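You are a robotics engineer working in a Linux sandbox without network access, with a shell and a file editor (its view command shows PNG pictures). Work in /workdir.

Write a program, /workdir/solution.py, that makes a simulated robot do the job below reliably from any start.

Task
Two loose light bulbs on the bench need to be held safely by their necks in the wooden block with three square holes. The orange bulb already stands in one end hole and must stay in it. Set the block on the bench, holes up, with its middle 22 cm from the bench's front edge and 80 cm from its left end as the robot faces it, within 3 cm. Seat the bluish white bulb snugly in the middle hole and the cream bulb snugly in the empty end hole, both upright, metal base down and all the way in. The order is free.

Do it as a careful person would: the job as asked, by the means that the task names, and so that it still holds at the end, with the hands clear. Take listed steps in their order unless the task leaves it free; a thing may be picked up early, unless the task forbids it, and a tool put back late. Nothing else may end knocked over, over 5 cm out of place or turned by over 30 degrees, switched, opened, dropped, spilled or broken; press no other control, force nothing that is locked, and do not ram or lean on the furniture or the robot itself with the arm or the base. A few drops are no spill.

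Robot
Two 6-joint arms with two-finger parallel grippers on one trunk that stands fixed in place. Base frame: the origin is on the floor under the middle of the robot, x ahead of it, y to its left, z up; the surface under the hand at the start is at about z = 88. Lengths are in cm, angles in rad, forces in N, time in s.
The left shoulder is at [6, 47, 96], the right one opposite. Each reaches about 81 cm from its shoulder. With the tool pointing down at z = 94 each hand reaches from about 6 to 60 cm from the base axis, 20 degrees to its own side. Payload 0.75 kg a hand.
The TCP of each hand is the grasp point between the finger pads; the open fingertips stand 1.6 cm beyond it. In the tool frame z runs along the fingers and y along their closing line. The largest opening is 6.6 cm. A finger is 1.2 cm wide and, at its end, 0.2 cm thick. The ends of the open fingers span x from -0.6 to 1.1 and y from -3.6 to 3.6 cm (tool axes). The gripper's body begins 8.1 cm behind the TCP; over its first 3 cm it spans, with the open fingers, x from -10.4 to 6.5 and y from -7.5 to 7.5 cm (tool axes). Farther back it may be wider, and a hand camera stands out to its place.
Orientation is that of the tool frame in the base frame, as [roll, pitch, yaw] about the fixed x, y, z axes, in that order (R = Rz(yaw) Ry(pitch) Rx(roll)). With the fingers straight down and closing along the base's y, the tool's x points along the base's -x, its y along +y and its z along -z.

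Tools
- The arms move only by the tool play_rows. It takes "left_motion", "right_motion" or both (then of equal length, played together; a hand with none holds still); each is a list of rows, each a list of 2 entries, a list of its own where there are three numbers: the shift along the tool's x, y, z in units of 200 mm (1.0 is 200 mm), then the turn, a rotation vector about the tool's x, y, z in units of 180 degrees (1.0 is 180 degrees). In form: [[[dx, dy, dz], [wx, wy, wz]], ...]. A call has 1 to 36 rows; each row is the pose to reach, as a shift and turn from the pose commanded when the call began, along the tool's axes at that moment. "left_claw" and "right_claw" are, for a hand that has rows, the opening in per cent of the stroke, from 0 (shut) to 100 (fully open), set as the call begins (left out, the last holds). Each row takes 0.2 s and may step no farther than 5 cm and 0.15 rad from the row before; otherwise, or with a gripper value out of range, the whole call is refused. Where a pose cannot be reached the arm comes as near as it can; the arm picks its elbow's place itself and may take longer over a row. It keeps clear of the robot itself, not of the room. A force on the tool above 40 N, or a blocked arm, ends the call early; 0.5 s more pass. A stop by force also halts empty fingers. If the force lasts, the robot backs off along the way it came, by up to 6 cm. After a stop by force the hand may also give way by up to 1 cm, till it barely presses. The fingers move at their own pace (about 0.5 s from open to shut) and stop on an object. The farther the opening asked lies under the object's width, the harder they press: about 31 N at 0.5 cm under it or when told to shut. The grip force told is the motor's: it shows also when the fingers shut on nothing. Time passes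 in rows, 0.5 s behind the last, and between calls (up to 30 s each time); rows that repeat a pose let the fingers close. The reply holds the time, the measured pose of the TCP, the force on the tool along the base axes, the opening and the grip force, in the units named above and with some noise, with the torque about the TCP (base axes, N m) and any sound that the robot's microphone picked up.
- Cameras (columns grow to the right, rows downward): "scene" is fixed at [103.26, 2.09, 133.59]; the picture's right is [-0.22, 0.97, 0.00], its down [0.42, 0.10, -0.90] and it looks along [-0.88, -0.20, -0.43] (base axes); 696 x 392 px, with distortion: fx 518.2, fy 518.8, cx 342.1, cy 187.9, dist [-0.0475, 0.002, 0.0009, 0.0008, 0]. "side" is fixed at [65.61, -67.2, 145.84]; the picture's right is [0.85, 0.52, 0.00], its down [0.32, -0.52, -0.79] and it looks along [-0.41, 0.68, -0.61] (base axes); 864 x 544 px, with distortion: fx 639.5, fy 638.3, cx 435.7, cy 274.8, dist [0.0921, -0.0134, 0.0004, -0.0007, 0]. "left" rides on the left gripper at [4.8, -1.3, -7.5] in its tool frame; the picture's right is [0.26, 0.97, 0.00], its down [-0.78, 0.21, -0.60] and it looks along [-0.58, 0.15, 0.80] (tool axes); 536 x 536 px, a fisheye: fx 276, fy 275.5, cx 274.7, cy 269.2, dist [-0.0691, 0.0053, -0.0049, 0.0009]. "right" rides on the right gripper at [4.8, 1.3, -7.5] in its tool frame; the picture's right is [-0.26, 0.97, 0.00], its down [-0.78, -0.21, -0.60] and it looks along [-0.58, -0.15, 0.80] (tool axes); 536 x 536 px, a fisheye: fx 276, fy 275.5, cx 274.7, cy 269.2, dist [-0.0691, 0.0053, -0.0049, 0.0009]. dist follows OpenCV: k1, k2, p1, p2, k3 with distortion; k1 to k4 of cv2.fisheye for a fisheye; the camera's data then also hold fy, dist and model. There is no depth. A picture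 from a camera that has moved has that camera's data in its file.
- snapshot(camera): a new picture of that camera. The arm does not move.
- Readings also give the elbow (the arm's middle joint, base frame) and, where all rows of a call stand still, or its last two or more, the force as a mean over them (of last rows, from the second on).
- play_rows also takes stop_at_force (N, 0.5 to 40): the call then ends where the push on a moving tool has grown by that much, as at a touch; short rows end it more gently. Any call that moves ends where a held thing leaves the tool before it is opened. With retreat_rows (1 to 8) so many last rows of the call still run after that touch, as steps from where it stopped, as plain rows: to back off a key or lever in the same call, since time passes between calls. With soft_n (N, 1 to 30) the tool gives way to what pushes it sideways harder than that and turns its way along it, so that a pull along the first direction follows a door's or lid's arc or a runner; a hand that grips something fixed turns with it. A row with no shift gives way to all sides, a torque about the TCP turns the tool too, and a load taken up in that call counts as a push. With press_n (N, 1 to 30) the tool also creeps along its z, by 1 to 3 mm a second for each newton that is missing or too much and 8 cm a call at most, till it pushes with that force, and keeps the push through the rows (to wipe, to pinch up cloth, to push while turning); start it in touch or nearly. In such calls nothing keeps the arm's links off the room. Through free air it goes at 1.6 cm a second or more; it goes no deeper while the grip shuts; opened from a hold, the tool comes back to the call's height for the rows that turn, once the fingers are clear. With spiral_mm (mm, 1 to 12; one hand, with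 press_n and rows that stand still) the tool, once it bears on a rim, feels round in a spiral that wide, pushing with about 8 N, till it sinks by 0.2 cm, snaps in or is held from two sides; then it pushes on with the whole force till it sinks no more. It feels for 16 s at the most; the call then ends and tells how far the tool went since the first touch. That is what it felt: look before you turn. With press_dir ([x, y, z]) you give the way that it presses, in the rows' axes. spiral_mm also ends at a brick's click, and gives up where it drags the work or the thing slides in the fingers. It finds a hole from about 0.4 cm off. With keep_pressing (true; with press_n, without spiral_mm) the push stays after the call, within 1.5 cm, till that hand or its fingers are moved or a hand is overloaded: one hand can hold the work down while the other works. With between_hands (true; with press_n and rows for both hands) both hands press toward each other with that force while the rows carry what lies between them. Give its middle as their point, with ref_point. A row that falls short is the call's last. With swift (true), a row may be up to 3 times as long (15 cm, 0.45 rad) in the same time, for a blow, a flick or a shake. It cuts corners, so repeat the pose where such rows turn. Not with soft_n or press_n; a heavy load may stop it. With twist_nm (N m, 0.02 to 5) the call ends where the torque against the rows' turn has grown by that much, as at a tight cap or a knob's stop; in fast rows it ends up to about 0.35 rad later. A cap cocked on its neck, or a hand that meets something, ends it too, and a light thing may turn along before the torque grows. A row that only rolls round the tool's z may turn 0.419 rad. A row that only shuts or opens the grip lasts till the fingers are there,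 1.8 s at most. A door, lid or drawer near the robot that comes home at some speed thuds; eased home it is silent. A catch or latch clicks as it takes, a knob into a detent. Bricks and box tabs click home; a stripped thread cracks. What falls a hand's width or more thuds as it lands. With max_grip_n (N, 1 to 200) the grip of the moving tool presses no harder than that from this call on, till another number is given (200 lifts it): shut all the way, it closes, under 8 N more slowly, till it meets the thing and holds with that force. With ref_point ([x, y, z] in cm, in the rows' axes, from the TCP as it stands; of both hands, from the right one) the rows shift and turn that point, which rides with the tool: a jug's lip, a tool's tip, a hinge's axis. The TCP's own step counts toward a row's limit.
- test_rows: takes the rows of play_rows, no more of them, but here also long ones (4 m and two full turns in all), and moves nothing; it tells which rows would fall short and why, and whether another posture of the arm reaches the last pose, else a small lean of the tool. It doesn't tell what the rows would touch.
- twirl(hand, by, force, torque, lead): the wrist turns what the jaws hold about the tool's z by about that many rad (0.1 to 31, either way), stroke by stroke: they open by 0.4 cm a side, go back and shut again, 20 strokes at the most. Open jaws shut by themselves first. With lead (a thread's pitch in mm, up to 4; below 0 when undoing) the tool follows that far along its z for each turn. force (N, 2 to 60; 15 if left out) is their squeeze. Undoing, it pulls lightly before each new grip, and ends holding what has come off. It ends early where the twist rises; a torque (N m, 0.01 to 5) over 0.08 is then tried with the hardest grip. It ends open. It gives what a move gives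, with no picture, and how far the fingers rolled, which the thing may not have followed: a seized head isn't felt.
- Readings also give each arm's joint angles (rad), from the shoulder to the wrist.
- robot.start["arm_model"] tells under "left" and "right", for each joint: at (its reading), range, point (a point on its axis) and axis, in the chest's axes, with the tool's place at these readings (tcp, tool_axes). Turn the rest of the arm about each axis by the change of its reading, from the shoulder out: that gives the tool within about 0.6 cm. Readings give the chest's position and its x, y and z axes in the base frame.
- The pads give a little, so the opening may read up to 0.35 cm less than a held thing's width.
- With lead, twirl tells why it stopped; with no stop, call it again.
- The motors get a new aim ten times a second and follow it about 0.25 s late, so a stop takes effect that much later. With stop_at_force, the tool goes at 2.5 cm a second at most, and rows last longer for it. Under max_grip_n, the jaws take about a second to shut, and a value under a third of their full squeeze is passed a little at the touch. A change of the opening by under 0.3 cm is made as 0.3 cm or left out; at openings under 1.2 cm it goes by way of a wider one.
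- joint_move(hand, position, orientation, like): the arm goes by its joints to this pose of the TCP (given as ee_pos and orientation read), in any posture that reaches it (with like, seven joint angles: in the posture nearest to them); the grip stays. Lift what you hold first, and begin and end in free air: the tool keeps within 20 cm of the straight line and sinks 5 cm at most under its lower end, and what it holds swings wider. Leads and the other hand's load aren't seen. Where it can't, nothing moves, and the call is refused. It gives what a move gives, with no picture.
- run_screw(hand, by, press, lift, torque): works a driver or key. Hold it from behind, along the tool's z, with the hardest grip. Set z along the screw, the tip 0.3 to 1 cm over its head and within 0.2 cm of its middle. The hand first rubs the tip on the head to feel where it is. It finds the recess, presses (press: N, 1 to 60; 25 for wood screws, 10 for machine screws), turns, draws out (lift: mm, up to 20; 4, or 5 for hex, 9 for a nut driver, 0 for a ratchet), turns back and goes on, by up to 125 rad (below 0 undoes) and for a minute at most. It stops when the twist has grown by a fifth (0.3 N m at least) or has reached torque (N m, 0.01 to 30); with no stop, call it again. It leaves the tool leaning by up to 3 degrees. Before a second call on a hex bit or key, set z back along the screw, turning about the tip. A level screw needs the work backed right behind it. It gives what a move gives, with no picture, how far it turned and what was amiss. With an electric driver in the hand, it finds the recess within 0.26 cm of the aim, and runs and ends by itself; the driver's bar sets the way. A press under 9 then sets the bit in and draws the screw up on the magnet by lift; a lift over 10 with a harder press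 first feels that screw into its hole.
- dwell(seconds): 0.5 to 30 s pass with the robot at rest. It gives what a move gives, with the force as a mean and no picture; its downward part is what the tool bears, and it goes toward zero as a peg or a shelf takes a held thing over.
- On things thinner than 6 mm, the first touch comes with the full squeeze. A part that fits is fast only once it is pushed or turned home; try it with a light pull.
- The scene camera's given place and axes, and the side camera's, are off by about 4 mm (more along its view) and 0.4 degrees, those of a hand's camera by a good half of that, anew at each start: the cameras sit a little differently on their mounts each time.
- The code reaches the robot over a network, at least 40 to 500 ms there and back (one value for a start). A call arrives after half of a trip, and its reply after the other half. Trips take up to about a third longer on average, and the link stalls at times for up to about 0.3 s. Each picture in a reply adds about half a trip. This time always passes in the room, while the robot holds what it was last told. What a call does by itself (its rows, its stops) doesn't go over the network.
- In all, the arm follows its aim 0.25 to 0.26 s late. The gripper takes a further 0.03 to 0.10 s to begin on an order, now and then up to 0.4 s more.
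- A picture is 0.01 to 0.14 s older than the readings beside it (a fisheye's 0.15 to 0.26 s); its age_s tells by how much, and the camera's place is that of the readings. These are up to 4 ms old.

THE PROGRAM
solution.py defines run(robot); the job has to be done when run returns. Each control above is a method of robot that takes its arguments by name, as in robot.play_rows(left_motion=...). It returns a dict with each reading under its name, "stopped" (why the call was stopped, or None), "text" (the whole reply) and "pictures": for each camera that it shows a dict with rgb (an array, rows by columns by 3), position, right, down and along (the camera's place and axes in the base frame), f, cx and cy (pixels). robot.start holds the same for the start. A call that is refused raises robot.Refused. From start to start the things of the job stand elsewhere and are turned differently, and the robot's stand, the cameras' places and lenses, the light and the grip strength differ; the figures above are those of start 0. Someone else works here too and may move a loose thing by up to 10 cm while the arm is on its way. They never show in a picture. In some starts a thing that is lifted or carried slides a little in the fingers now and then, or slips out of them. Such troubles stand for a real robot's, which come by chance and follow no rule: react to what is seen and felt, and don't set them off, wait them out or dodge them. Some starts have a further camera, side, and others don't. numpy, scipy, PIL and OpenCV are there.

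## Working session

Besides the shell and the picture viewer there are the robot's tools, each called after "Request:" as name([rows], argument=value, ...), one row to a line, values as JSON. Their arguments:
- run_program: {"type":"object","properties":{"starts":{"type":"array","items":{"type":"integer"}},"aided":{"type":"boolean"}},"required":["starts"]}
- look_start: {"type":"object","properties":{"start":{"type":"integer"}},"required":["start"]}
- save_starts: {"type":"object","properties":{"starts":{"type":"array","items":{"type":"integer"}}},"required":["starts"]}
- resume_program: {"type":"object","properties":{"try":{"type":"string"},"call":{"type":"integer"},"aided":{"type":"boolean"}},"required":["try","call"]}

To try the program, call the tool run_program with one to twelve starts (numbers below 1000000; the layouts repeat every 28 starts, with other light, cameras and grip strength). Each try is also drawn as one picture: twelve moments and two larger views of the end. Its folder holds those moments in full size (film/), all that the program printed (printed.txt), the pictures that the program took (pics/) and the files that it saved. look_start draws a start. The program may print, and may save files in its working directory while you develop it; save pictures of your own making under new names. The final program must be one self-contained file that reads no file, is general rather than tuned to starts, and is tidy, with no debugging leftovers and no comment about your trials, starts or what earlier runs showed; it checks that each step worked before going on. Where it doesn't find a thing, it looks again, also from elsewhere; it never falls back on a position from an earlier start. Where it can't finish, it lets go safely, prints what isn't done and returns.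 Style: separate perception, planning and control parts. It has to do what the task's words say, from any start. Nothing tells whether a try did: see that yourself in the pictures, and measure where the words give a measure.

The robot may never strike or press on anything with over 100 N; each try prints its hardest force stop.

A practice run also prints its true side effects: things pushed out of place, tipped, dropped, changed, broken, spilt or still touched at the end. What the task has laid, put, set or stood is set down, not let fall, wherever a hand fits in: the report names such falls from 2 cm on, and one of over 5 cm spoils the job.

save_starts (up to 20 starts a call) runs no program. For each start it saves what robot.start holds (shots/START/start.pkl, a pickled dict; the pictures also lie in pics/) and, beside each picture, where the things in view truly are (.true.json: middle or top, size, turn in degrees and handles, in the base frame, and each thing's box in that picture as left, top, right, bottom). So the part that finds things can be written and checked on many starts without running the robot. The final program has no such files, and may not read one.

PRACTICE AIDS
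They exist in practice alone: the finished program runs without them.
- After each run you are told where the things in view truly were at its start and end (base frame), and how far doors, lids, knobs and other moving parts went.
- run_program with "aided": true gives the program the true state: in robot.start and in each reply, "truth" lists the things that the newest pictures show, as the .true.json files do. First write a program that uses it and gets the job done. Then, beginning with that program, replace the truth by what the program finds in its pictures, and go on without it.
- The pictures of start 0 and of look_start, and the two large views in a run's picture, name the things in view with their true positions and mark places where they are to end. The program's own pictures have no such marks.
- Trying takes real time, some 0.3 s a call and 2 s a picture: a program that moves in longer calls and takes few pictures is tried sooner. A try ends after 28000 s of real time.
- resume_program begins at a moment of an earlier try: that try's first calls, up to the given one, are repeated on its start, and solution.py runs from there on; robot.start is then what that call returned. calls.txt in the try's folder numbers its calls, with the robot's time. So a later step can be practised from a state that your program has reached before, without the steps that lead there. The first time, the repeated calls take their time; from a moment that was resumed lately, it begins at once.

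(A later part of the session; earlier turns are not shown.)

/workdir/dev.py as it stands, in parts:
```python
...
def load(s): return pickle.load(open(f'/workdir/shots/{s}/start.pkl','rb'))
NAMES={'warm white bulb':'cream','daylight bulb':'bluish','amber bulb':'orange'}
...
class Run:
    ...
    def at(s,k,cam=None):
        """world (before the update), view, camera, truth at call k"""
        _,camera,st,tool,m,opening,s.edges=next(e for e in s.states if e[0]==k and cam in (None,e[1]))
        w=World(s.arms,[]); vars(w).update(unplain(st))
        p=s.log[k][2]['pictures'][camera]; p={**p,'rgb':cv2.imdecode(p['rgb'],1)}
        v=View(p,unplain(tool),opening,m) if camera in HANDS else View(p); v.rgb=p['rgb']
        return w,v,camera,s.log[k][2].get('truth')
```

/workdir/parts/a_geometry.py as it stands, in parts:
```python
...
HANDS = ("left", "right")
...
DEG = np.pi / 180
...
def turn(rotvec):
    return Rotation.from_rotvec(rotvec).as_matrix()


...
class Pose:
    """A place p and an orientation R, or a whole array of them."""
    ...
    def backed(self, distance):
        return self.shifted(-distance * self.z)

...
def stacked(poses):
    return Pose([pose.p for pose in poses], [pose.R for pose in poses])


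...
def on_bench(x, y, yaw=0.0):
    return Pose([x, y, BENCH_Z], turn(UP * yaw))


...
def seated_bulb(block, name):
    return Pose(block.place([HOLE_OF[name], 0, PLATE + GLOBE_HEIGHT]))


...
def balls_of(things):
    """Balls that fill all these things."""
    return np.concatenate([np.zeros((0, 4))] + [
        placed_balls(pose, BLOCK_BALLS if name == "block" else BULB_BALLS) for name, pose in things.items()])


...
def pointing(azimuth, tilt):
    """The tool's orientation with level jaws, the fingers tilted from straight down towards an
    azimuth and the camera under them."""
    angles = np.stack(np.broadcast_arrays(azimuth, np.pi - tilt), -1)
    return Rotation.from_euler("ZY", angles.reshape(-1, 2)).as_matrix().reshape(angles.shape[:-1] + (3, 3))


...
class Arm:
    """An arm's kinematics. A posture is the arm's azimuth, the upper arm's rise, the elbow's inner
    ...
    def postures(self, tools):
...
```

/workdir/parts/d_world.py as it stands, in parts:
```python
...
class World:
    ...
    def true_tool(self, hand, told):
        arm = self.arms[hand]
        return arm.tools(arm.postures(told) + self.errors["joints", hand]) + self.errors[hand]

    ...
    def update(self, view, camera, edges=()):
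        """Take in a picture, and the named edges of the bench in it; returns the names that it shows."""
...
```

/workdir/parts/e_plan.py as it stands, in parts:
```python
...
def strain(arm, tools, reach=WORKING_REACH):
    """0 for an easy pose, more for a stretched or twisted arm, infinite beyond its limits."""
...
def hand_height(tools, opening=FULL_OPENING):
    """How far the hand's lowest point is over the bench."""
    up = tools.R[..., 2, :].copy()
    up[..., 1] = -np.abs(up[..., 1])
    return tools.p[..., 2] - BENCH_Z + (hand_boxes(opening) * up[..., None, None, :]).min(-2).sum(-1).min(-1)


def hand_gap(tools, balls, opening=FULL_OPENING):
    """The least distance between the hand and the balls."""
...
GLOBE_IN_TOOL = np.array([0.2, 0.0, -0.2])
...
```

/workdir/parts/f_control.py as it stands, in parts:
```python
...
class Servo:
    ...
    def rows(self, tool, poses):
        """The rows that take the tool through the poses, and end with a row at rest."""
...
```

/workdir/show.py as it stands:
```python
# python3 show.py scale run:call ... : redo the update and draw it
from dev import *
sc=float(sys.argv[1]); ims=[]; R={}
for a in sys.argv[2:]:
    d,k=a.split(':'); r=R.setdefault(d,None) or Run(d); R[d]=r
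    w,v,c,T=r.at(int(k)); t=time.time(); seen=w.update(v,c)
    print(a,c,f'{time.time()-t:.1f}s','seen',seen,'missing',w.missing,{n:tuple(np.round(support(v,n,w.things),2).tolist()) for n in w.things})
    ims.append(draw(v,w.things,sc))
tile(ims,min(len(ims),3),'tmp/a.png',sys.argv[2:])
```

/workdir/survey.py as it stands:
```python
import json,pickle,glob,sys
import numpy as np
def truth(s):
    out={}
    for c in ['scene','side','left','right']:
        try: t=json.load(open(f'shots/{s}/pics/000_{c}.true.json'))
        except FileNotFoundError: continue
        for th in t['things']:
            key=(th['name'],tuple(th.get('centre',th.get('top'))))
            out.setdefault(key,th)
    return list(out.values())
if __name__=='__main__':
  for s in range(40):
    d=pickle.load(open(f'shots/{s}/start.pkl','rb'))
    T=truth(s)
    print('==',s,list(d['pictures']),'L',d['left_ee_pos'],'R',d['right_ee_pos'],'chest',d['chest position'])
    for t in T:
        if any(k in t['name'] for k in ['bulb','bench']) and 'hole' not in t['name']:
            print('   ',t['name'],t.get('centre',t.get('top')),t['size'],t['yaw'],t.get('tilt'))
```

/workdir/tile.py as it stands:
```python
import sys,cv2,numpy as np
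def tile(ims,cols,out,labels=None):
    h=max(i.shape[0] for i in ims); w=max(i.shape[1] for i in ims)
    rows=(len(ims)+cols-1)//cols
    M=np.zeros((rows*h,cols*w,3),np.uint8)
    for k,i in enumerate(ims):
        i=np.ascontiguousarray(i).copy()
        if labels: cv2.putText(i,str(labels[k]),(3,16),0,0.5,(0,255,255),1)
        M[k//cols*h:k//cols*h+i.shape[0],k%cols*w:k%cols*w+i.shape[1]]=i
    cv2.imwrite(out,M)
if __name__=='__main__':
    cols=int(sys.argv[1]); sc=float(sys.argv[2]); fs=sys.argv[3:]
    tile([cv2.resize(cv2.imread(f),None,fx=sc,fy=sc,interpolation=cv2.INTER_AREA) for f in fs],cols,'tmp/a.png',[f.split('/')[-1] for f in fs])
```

```bash
cd /workdir; python3 summ.py '013_*'; for s in 7 11; do echo; grep -E "PLAN|TROUBLE" runs/013_start$s/log.txt | sed -E 's/ take \[[^]]*\]//g; s/ take None//; s/ 96.3\]/ S]/g; s/ 95.8\]/ B]/g; s/ 88.0\]/]/g' | cut -c1-260 | head -16; done
```

```text
013_start5 t0 goal[0.4, -1.1] yaw90 z[93.8, 93.8, 93.8] hi[4, 5] DL!LPLPLP!PLPC
      48 T not seen where expected: bluish
      150 T the bulb has slid in the fingers
013_start6 t0 goal[0.2, 0.2] yaw91 z[93.8, 93.8, 93.8] hi[4, 5] LPLPLPDC
013_start7 t0 goal[0.5, -0.2] yaw89 z[93.8, 93.8, 93.8] hi[4, 5] L!LPD!LPLPLPLPLPLPLPLPLPLPLPC
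      24 T not seen where expected: bluish
      97 T there is no way to reach the things
013_start8 t0 goal[0.5, -0.3] yaw90 z[93.8, 93.8, 93.8] hi[4, 5] LPLPDC
013_start9 t0 goal[0.4, -0.3] yaw90 z[93.8, 93.8, 93.8] hi[5, 5] DLPLPC
013_start10 t0 goal[-0.2, -0.2] yaw75 z[93.8, 93.8, 93.8] hi[15, 4] DLPLPC
013_start11 t1158 goal[-10.1, 1.1] yaw90 z[93.3, 93.8, 93.8] hi[2, 5] LPDLPLPLPLPLPLPLPLPLPLPLPLPLPLPLPLPLPLPLPLPLGAP
013_start12 t0 goal[0.3, -0.5] yaw90 z[93.8, 93.8, 93.8] hi[4, 4] LPLPDC

[ 17    50] PLAN 1.9s right bluish c3.0 az78 tilt55 to [60.4 -22.5 S] | right cream c2.4 az54 tilt45 to [60.4 -30.5 S] | right block c3.7 az90 tilt51 to [52.4 4.9]
[ 24    64] TROUBLE not seen where expected: bluish
[ 28   105] PLAN 11.2s right cream c2.3 az48 tilt35 to [60.4 -30.5 S] | right block c3.7 az90 tilt51 to [52.4 4.9] | left bluish c5.4 az-162 tilt16 to [52.4 4.9 S]
[ 47   156] PLAN 8.8s right cream c2.2 to [60.4 -30.6 S] | right block c3.7 az90 tilt51 to [52.3 4.8] | left bluish c5.4 az-162 tilt16 to [52.3 4.8 S]
[ 69   199] PLAN 2.0s right block c3.6 az90 tilt51 to [52.3 4.8] | left bluish c5.3 az-162 tilt16 to [52.3 4.8 S]
[ 97   251] PLAN 4.7s 
[ 97   251] TROUBLE there is no way to reach the things
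[ 98   251] PLAN 0.0s left bluish c5.4 az-165 tilt16 to [52.4 4.8 S]
[116   311] PLAN 1.2s left bluish c3.8 to [40.2 4.0 B] | left bluish c4.5 az6 tilt62 to [52.5 4.8 S]
[142   357] PLAN 0.1s left bluish c4.5 az6 tilt62 to [52.5 4.8 S]
[158   387] PLAN 1.3s left bluish c3.5 to [40.2 4.0 B] | left bluish c4.5 az6 tilt62 to [52.6 4.7 S]
[172   408] PLAN 0.1s left bluish c4.5 az6 tilt62 to [52.6 4.7 S]
[190   441] PLAN 1.3s left bluish c3.5 to [40.2 4.0 B] | left bluish c4.5 az6 tilt62 to [52.6 4.7 S]
[204   463] PLAN 0.1s left bluish c4.5 az6 tilt62 to [52.6 4.7 S]
[221   491] PLAN 1.2s left bluish c3.5 to [40.2 4.0 B] | left bluish c4.5 az6 tilt62 to [52.6 4.7 S]
[236   513] PLAN 0.1s left bluish c4.5 az6 tilt62 to [52.6 4.7 S]

[ 17    45] PLAN 27.4s right cream c2.3 az6 tilt45 to [59.7 -19.3 S] | right block c2.9 az-0 tilt35 to [47.1 1.0] | left bluish c4.6 az-114 tilt62 to [47.1 1.0 S] | right block c2.5 az90 tilt51 to [57.1 -0.2]
[ 36   104] PLAN 19.3s right cream c2.2 to [59.9 -19.2 S] | right block c2.9 az0 tilt35 to [47.2 1.0] | left bluish c4.6 az-114 tilt62 to [47.2 1.0 S] | right block c2.5 az90 tilt51 to [57.2 -0.1]
[ 58   150] PLAN 15.3s right block c2.9 az-0 tilt35 to [47.1 1.0] | left bluish c4.6 az-114 tilt62 to [47.1 1.0 S] | right block c2.5 az90 tilt51 to [57.1 -0.1]
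[ 81   200] PLAN 2.9s left bluish c4.5 az-114 tilt62 to [46.9 1.2 S] | right block c2.5 az90 tilt51 to [57.1 -0.1]
[ 98   234] PLAN 18.3s left bluish c3.5 to [45.1 20.0 B] | left bluish c4.5 az-108 tilt62 to [46.9 1.2 S] | right block c2.5 az90 tilt51 to [57.1 -0.1]
[112   268] PLAN 3.3s left bluish c4.5 az-108 tilt62 to [46.9 1.2 S] | right block c2.5 az90 tilt51 to [57.1 -0.1]
[131   295] PLAN 18.5s left bluish c3.5 to [45.1 20.0 B] | left bluish c4.5 az-108 tilt62 to [46.9 1.2 S] | right block c2.5 az90 tilt51 to [57.1 -0.1]
[146   329] PLAN 2.8s left bluish c4.5 az-108 tilt62 to [46.9 1.2 S] | right block c2.5 az90 tilt51 to [57.1 -0.1]
[164   354] PLAN 19.7s left bluish c3.5 to [45.1 20.0 B] | left bluish c4.5 az-108 tilt62 to [46.9 1.2 S] | right block c2.5 az90 tilt51 to [57.1 -0.1]
[179   389] PLAN 3.0s left bluish c4.5 az-108 tilt62 to [46.9 1.2 S] | right block c2.5 az90 tilt51 to [57.1 -0.1]
[197   415] PLAN 7.7s left bluish c3.5 to [45.1 20.0 B] | left bluish c4.5 az-108 tilt62 to [46.9 1.2 S] | right block c2.5 az90 tilt51 to [57.1 -0.2]
[211   436] PLAN 1.4s left bluish c4.5 az-108 tilt62 to [46.9 1.2 S] | right block c2.5 az90 tilt51 to [57.1 -0.2]
[229   457] PLAN 7.7s left bluish c3.5 to [45.1 20.0 B] | left bluish c4.5 az-108 tilt62 to [46.9 1.2 S] | right block c2.5 az90 tilt51 to [57.1 -0.2]
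[243   478] PLAN 1.5s left bluish c4.5 az-108 tilt62 to [46.9 1.2 S] | right block c2.5 az90 tilt51 to [57.1 -0.2]
[261   499] PLAN 7.8s left bluish c3.5 to [45.1 20.0 B] | left bluish c4.5 az-108 tilt62 to [46.9 1.2 S] | right block c2.5 az90 tilt51 to [57.1 -0.2]
[275   520] PLAN 1.4s left bluish c4.5 az-108 tilt62 to [46.9 1.2 S] | right block c2.5 az90 tilt51 to [57.1 -0.2]
```

```bash
cd /workdir; f(){ awk -v a=$2 -v b=$3 '{n=substr($0,2,3)+0; if(n>=a&&n<=b) print}' runs/$1/log.txt | sed -E 's/ F\[.*//; s/ J\[[^]]*\] flex\[[^]]*\]//; s/ take \[[^]]*\]//g' | cut -c1-190; echo; }; f 012_start0 66 68; f 012_start0 94 96; f 013_start5 48 51; f 013_start5 140 156; f 013_start7 22 28
```

```text
[ 67   121]    moved right [35.3 -30.9 101.7] az50 tilt36 miss[-0.01 0.08 0.01]
[ 68   121]   look right 5.4s bl[52.1 -17.3 89.4]y90e[-0.3 -0.1 0.0]-0 bl[52.1 -17.3 93.8]e[-0.3 -0.2 0.0] cr[27.5 -21.2 90.3]l78e[1.2 1.8 0.2]L69 
[ 68   121] TROUBLE elsewhere than planned for: cream
[ 68   121] RECOVER
[ 68   121] PLAN 0.4s right block c2.4 az90 tilt35 to [47.0 -5.3 88.0] | right cream c2.5 az103 tilt33 to [47.0 -13.3 96.3]
[ 68   121] DRAG_BLOCK
[ 68   121] TAKE

[ 94   184]    moved right [29.3 -27.4 103.9] az100 tilt32 miss[0.06 0.05 0.05]
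[ 95   184]   look right 5.7s bl[46.9 -5.2 89.4]y90e[-0.3 -0.0 0.0]-1 cr[25.7 -23.0 90.3]l78e[-0.6 0.0 0.2]L69 
[ 95   184] TROUBLE elsewhere than planned for: cream
[ 95   184] RECOVER
[ 95   184] PLAN 0.1s right cream c2.4 az157 tilt33 to [47.0 -13.2 96.3]
[ 95   184] LIFT_BULB
[ 95   184] TAKE

[ 48   102]   look scene 6.5s bl[47.7 -5.9 89.4]y89e[0.3 0.2 0.0]-1 or[47.8 2.1 93.8]e[0.3 0.2 0.0] cr[34.8 -27.4 93.3]e[0.2 0.1 0.0] bl[33.4 15.1 90.3]l78e[0.0 0.3 -0.1]L78 
[ 48   102] TROUBLE not seen where expected: bluish
[ 48   102] RECOVER
[ 48   102] PLAN 15.9s left bluish c5.4 az168 tilt16 to [35.4 4.0 95.8] | right bluish c2.2 az84 tilt45 to [47.7 -5.9 96.3] | right cream c2.3 az12 tilt35 to [47.6 -13.9 96.3]
[ 48   102] LIFT_BULB
[ 48   102] TAKE

[141   306]    moved right [34.1 -27.3 97.4] az12 tilt36 miss[0.02 0.02 -0.04]
[142   307]    moved right [35.1 -27.1 95.9] az12 tilt36 miss[-0.04 0.06 0.00]
[143   309]    jaws right 5.32
[144   309]   look right 0.1s cr[34.8 -27.4 93.3]l1e[0.2 0.1 -0.0]  inhand[0.15 0.04 -0.27] ax[-0.59 0.00 -0.81]
[146   312]    moved right [35.1 -27.1 97.0] az12 tilt36 miss[0.01 0.00 -0.03]
[147   312]   look right 0.1s cr[34.9 -27.4 94.5]l1e[0.3 0.1 -0.0]  inhand[0.15 0.02 -0.22] ax[-0.58 0.00 -0.81]
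[147   312] PLAN 0.0s right cream c2.1 take None to [47.8 -14.0 96.3]
[147   312] PUT_BULB
[149   317]    moved right [41.0 -22.9 97.2] az42 tilt35 miss[-0.09 0.05 -0.08]
[150   317]   look right 1.0s cr[41.5 -22.8 93.9]l27e[-0.1 -0.1 -0.3]L38  inhand[1.22 0.10 0.49] ax[-0.15 -0.02 -0.99]
[150   317] TROUBLE the bulb has slid in the fingers
[150   317] RECOVER
[150   317] PLAN 0.3s right cream c3.3 take None to [41.5 -28.0 95.8] | right cream c2.3 az6 tilt35 to [47.8 -14.0 96.3]
[150   317] PUT_BULB
[152   323]    moved right [42.6 -27.4 98.0] az12 tilt9 miss[-0.14 -0.09 -0.15]
[153   323]   look right 4.2s cr[41.7 -27.9 94.8]e[-0.3 -0.1 -0.1]L11  inhand[1.22 0.06 0.47] ax[-0.15 -0.02 -0.99]
[156   331]    moved right [42.4 -27.5 97.3] az10 tilt9 miss[0.08 0.08 0.10]

[ 22    64]   look right 5.2s bl?[41.7 7.8 93.3]e[11.9 1.1 3.3]L67 
[ 23    64]   look scene 4.9s bl[60.4 -22.5 89.4]y90e[0.2 0.1 0.0]+0 or[60.4 -14.5 93.8]e[0.2 0.1 0.0] bl?[41.7 7.8 93.3]e[11.9 1.1 3.3]L67 cr[44.6 -29.6 93.3]e[0.2 0.1 0.0] 
[ 24    64]   look side 6.9s bl[60.4 -22.5 89.4]y90e[0.2 0.1 0.0]+0 or[60.4 -14.5 93.8]e[0.2 0.1 0.0] bl?[41.7 7.9 93.3]e[11.9 1.2 3.3]L67 cr[44.6 -29.6 93.3]e[0.2 0.1 0.0] 
[ 24    64] TROUBLE not seen where expected: bluish
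[ 24    64] RECOVER
[ 25    64]   look scene 4.6s bl[60.4 -22.5 89.4]y90e[0.2 0.1 0.0]+0 or[60.4 -14.5 93.8]e[0.2 0.1 0.0] bl?[41.7 7.9 93.3]e[11.9 1.2 3.3]L67 cr[44.6 -29.6 93.3]e[0.2 0.1 0.0] 
[ 26    64]   look side 7.0s bl[60.4 -22.4 89.4]y90e[0.2 0.2 0.0]+0 or[60.4 -14.4 93.8]e[0.2 0.2 0.0] bl?[41.7 7.9 93.3]e[11.9 1.2 3.3]L67 cr[44.6 -29.6 93.3]e[0.2 0.1 0.0] 
[ 28   105]   look scene 5.7s bl[60.4 -22.5 89.4]y90e[0.2 0.1 0.0]+0 or[60.4 -14.5 93.8]e[0.2 0.1 0.0] bl[29.7 6.6 90.3]l78e[-0.1 -0.1 0.3]L67 cr[44.6 -29.6 93.3]e[0.2 0.1 0.0] 
[ 28   105] PLAN 11.2s right cream c2.3 az48 tilt35 to [60.4 -30.5 96.3] | right block c3.7 az90 tilt51 to [52.4 4.9 88.0] | left bluish c5.4 az-162 tilt16 to [52.4 4.9 96.3]
[ 28   105] LIFT_BULB
[ 28   105] TAKE
```

```bash
cd /workdir; export OMP_NUM_THREADS=1; cat > gap.py <<'EOF'
# python3 gap.py run a b thing : the told path's nearness to a thing (as believed before call a)
from dev import *
d,a,b,name=sys.argv[1],int(sys.argv[2]),int(sys.argv[3]),sys.argv[4]
r=Run(d); k=max(e[0] for e in r.states if e[0]<a); w,*_=r.at(k)
balls=balls_of({name:w.things[name]}); print(w.things[name].p.round(1))
def tool(rd,h): return Pose(rd[h+'_ee_pos'],Rotation.from_euler('xyz',rd[h+'_orientation']).as_matrix())
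rd=dict(r.log[0][2])
for n,(call,kw,rep) in enumerate(r.log):
    if a<=n<=b and call=='play_rows':
        h=next(h for h in HANDS if h+'_motion' in kw); rows=np.array(kw[h+'_motion'])
        path=tool(rd,h)@Pose(rows[:,0]*20,turn(rows[:,1]*np.pi)); path=stacked([w.true_tool(h,p) for p in path])
        g=hand_gap(path,balls); i=np.argmin(g)
        print(n,h,len(rows),'gap',g.min().round(1),'at row',i,path.p[i].round(1),'low',hand_height(path).min().round(1),'end',np.round(rep[h+'_ee_pos'],1),'elbow',rep[h+'_elbow'],'t',rep['time_s'])
    if a<=n<=b and call=='snapshot': print(n,kw['camera'],[(t['name'][:4],t['centre'],t.get('tilt')) for t in rep.get('truth') or [] if t['name'] in NAMES and NAMES[t['name']]==name])
    rd.update(rep)
EOF
python3 gap.py 013_start7 5 22 bluish; python3 gap.py 012_start0 60 68 cream;  python3 gap.py 013_start5 38 48 bluish
```

```text
[41.5  7.9 95.8]
5 left 10 gap 9.3 at row 0 [ 36.6  13.4 107.4] low 17.3 end [ 22.8  17.2 114.3] elbow [4.98, 48.59, 126.5] t 24.4
6 left 2 gap 20.8 at row 0 [ 22.8  17.1 113.2] low 22.9 end [ 22.7  17.2 114.1] elbow [4.98, 48.59, 126.5] t 25.6
7 left [('dayl', [41.5, 7.7, 93.3], 0)]
8 left 9 gap 9.8 at row 6 [ 27.    8.3 104.5] low 14.2 end [ 26.8   8.6 104.2] elbow [11.2, 37.93, 124.7] t 29.3
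9 left 2 gap 9.6 at row 0 [ 26.9   8.7 103.8] low 13.6 end [ 26.8   8.5 104.1] elbow [11.2, 37.81, 124.7] t 30.5
10 left [('dayl', [41.5, 7.7, 93.3], 0)]
11 left 16 gap 9.9 at row 0 [ 26.9   8.3 104.4] low 14.2 end [ 26.4  43.8 110. ] elbow [-6.02, 48.19, 124.1] t 40.7
12 left 15 gap 36.9 at row 0 [ 26.1  46.4 110.8] low 20.6 end [ 25.7  76.7 115.4] elbow [8.3, 50.6, 126.32] t 44.5
13 left 2 gap 65.0 at row 0 [ 25.2  76.3 117.1] low 26.9 end [ 25.3  76.7 116. ] elbow [8.0, 50.32, 126.31] t 45.7
14 left [('dayl', [41.5, 7.7, 93.3], 0)]
15 left 9 gap 64.6 at row 4 [ 27.6  79.7 106.9] low 12.6 end [ 28.6  81.2 104.4] elbow [10.09, 53.5, 125.61] t 49.2
16 left 2 gap 65.0 at row 0 [ 28.   81.1 105.2] low 15.0 end [ 28.3  81.2 104.1] elbow [10.0, 53.49, 125.61] t 50.4
17 left [('dayl', [41.5, 7.7, 93.3], 0)]
18 left 19 gap 32.1 at row 17 [ 33.5  42.3 113.1] low 14.2 end [ 33.1  42.1 112.9] elbow [-1.4, 47.98, 125.71] t 57.7
19 right 21 gap 4.7 at row 20 [ 40.1   3.1 103.7] low 13.8 end [ 39.8   2.8 103.3] elbow [17.1, -34.69, 121.7] t 62.7
20 right 2 gap 6.9 at row 0 [ 40.4   2.2 105.8] low 15.9 end [ 40.5   2.7 104.1] elbow [17.2, -34.9, 121.7] t 63.9
21 right [('dayl', [29.8, 6.7, 90.0], 67)]
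22 right [('dayl', [29.8, 6.7, 90.0], 67)]
[ 37.4 -28.   95.8]
60 right 11 gap 6.9 at row 0 [ 52.3 -17.4  98.6] low 8.4 end [ 50.7 -20.  101.9] elbow [17.7, -41.89, 123.8] t 108.5
61 right [('warm', [37.6, -27.9, 93.3], 0)]
62 scene [('warm', [37.6, -27.9, 93.3], 0)]
63 right 11 gap 3.1 at row 6 [ 39.1 -28.3 103.7] low 13.4 end [ 35.4 -30.9 104.3] elbow [-0.1, -48.9, 125.92] t 115.4
64 right 2 gap 4.9 at row 1 [ 35.1 -31.  104.1] low 14.0 end [ 35.2 -31.  104.3] elbow [-0.3, -49.01, 125.89] t 116.5
65 right [('warm', [37.6, -27.9, 93.3], 0)]
66 right 3 gap 2.5 at row 2 [ 35.2 -30.8 101.1] low 10.9 end [ 35.2 -31.  102. ] elbow [0.09, -48.91, 125.99] t 119.8
67 right 2 gap 3.0 at row 0 [ 35.2 -30.9 101.6] low 11.5 end [ 35.3 -31.  101.7] elbow [0.41, -48.81, 126.02] t 120.9
68 right [('warm', [26.3, -23.0, 90.1], 69)]
[42.8 11.1 95.8]
38 right 2 gap 19.8 at row 0 [ 47.6 -14.9  90.8] low 0.6 end [ 47.1 -15.   90.4] elbow [22.91, -38.29, 119.92] t 83.4
39 right [('dayl', [42.4, 10.8, 93.3], 0)]
40 right 6 gap 19.9 at row 0 [ 47.6 -15.   90.8] low 0.7 end [ 47.1 -15.   90.4] elbow [22.91, -38.29, 119.92] t 87.2
41 right 11 gap 21.1 at row 0 [ 47.6 -15.5  92.7] low 2.6 end [ 47.  -18.6  95.4] elbow [21.01, -40.58, 121.89] t 90.1
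42 right [('dayl', [42.4, 10.8, 93.3], 0)]
43 scene [('dayl', [42.4, 10.8, 93.3], 0)]
44 right 17 gap 4.9 at row 16 [ 38.1   7.8 103.2] low 7.8 end [ 37.2   7.8 105.1] elbow [12.39, -30.08, 120.7] t 101.2
45 right 2 gap 6.0 at row 1 [ 38.1   7.5 104.5] low 14.0 end [ 37.2   8.  104.9] elbow [12.49, -29.89, 120.51] t 102.2
46 right [('dayl', [33.4, 14.8, 90.4], 78)]
47 right [('dayl', [33.4, 14.8, 90.4], 78)]
48 scene [('dayl', [33.4, 14.8, 90.4], 78)]
```

```bash
cd /workdir; export OMP_NUM_THREADS=1; python3 show.py 0.9 013_start5:147 013_start5:150 013_start5:153 2>&1 | cut -c1-200; awk '{n=substr($0,2,3)+0; if(n>=156&&n<=175) print}' runs/013_start5/log.txt | grep -v moved | sed -E 's/ F\[.*//; s/ J\[[^]]*\] flex\[[^]]*\]//; s/ take \[[^]]*\]//g; s/bl\[[^ ]* [^ ]* [^ ]* [^ ]* [^ ]* //g' | cut -c1-170
```

```text
013_start5:147 right 0.1s seen {'cream'} missing set() {'block': (0.0, 0.0), 'orange': (0.0, 20.0), 'cream': (0.97, 74.0), 'bluish': (0.0, 0.0)}
013_start5:150 right 0.5s seen {'cream'} missing set() {'block': (0.5, 4.0), 'orange': (0.0, 0.0), 'cream': (0.9, 41.0), 'bluish': (0.0, 0.0)}
013_start5:153 right 2.5s seen {'cream'} missing set() {'block': (0.0, 11.0), 'orange': (0.03, 35.0), 'cream': (0.93, 41.0), 'bluish': (0.1, 21.0)}
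[157   331]   look right 0.1s cr[41.5 -28.1 94.1]e[-0.2 -0.1 -0.2]L11  inhand[1.24 0.04 0.50] ax[-0.15 -0.02 -0.99]
[161   335]   look right 4.8s cr[41.6 -28.0 93.2]e[-0.2 -0.1 -0.2]L11  inhand[1.22 0.06 0.51] ax[-0.15 -0.02 -0.99]
[161   335] LET_GO
[162   343]    jaws right 6.58
[164   346]   look right 0.3s cr[42.9 -27.6 93.3]e[0.1 0.0 0.0] 
[165   346]   look scene 1.3s or[47.9 2.0 93.8]e[0.4 0.1 0.0] cr[42.9 -27.6 93.3]e[0.1 0.0 0.0] 
[165   346] PLAN 0.1s right cream c2.3 az6 tilt35 to [47.7 -14.0 96.3]
[165   346] LIFT_BULB
[165   346] TAKE
[168   351]   look right 1.4s cr[43.1 -27.5 93.3]e[0.3 0.1 0.0] 
[171   355]   look right 1.1s cr[43.1 -27.5 93.3]e[0.3 0.1 0.0] 
[175   360]   look right 0.3s cr[43.1 -27.5 93.3]e[0.3 0.1 0.0] 
```

View /workdir/tmp/a.png

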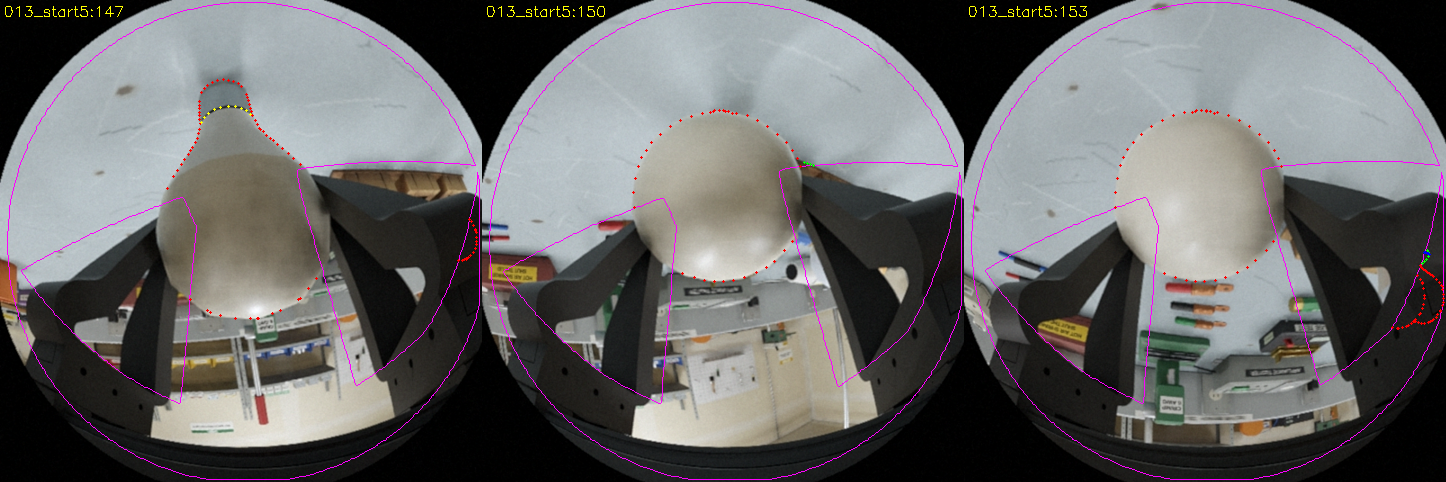

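```bash
cd /workdir; export OMP_NUM_THREADS=1; cat t16.py; cat > t17.py <<'EOF'
from dev import *
r=load(0); m=r['arm_model']['left']; print([np.round(x,2).tolist() for x in m['range']], m['at'])
arms={h:Arm(r['arm_model'][h],Pose(r['chest position'],np.transpose(r['chest axes']))) for h in HANDS}
a=arms['left']; print(a.shoulder,a.upper_arm,a.forearm,a.hand, a.postures(Pose(r['left_ee_pos'],Rotation.from_euler('xyz',r['left_orientation']).as_matrix())).round(2))
b=on_bench(47,1,np.pi/2); th={'block':b,'orange':seated_bulb(b,'orange'),'cream':seated_bulb(b,'cream')}
for tilt in (35,45,55,62):
    tools=Pose(seated_bulb(b,'bluish').p,pointing(np.array([0,3,6,12,20])*DEG,tilt*DEG))@Pose(-GLOBE_IN_TOOL)
    print(tilt,np.min([hand_gap(tools.backed(d),balls_of(th)) for d in (0,3.5,7)],0).round(2),strain(a,tools).round(2),a.postures(tools[0]).round(2))
print([load(s)['arm_model']['left']['point'][1] for s in (1,2,3)],[load(s)['chest position'] for s in range(6)])
EOF
python3 t17.py
```

```text
from dev import *
def arms_of(d):
    chest=Pose(d['chest position'],np.array(d['chest axes']).T)
    return {h:Arm(d['arm_model'][h],chest) for h in HANDS}
def desc(st,arms):
    t=st.take
    o=f"{st.name}:{st.hand[0]} c{st.cost:.1f} "
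    if t is not None: o+=f"az{azimuth_of(t.z)/DEG:.0f} t{np.arccos(-t.z[2])/DEG:.0f} d{norm(arms[st.hand].postures(t)[1:3]):.0f}"
    e=st.path[-1]
    return o+f" ->({e.p[0]:.0f},{e.p[1]:.0f}) y{e.yaw/DEG:.0f}"
if __name__=='__main__':
  d=load(0); A=arms_of(d)
  for h in HANDS:
    tool=mkview(d,h).tool; q=A[h].postures(tool); print(h,q.round(2),d[h+'_joint angles'],(A[h].tools(q[None])[0]-tool).round(3))
  for s in range(*map(int,sys.argv[1].split(':'))):
    T=start_things(s); c=T.pop('corner'); goal=goal_of(c.shifted([0,-70,0]),c)
    t=time.time(); P=Planner(A,goal).plan(T)
    print(s,f'{time.time()-t:.1f}s',' | '.join(desc(p,A) for p in P) if P else None,flush=True)
[[-3.05, 3.05], [-1.82, 1.22], [0.0, 0.0], [0.03, 3.11], [-3.05, 3.05], [-1.83, 2.2], [-3.05, 3.05]] [1.11055, 0.81786, 0.0, 0.23981, 0.00297, 2.09614, 1.10881]
[ 5.99 47.   95.99] 30.58492112136306 30.004356350370188 19.981564002850224 [-1.11  0.54  3.14 -0.    2.12 -1.11]
35 [ 0.43  0.39  0.25 -0.06 -0.52] [inf inf inf inf inf] [-1.    0.62  2.48  0.54  1.22 -1.1 ]
45 [ 0.43  0.37  0.2  -0.14 -0.57] [0.93 1.1   inf  inf  inf] [-1.04  0.68  2.3   0.76  1.09 -1.29]
55 [ 0.43  0.35  0.16 -0.19 -0.74] [0.61 0.76 0.94  inf  inf] [-1.07  0.7   2.17  1.01  1.02 -1.51]
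62 [ 0.43  0.34  0.14 -0.21 -0.82] [0.5  0.63 0.79 1.21  inf] [-1.1   0.7   2.11  1.19  1.01 -1.68]
[[6.0, 47.0, 0.0], [6.0, 47.0, 0.0], [6.0, 47.0, 0.0]] [[-0.01, -0.0, 95.99], [0.0, 0.01, 95.99], [0.01, 0.01, 96.0], [-0.01, 0.01, 96.01], [-0.0, 0.0, 96.01], [0.0, -0.0, 96.01]]
```

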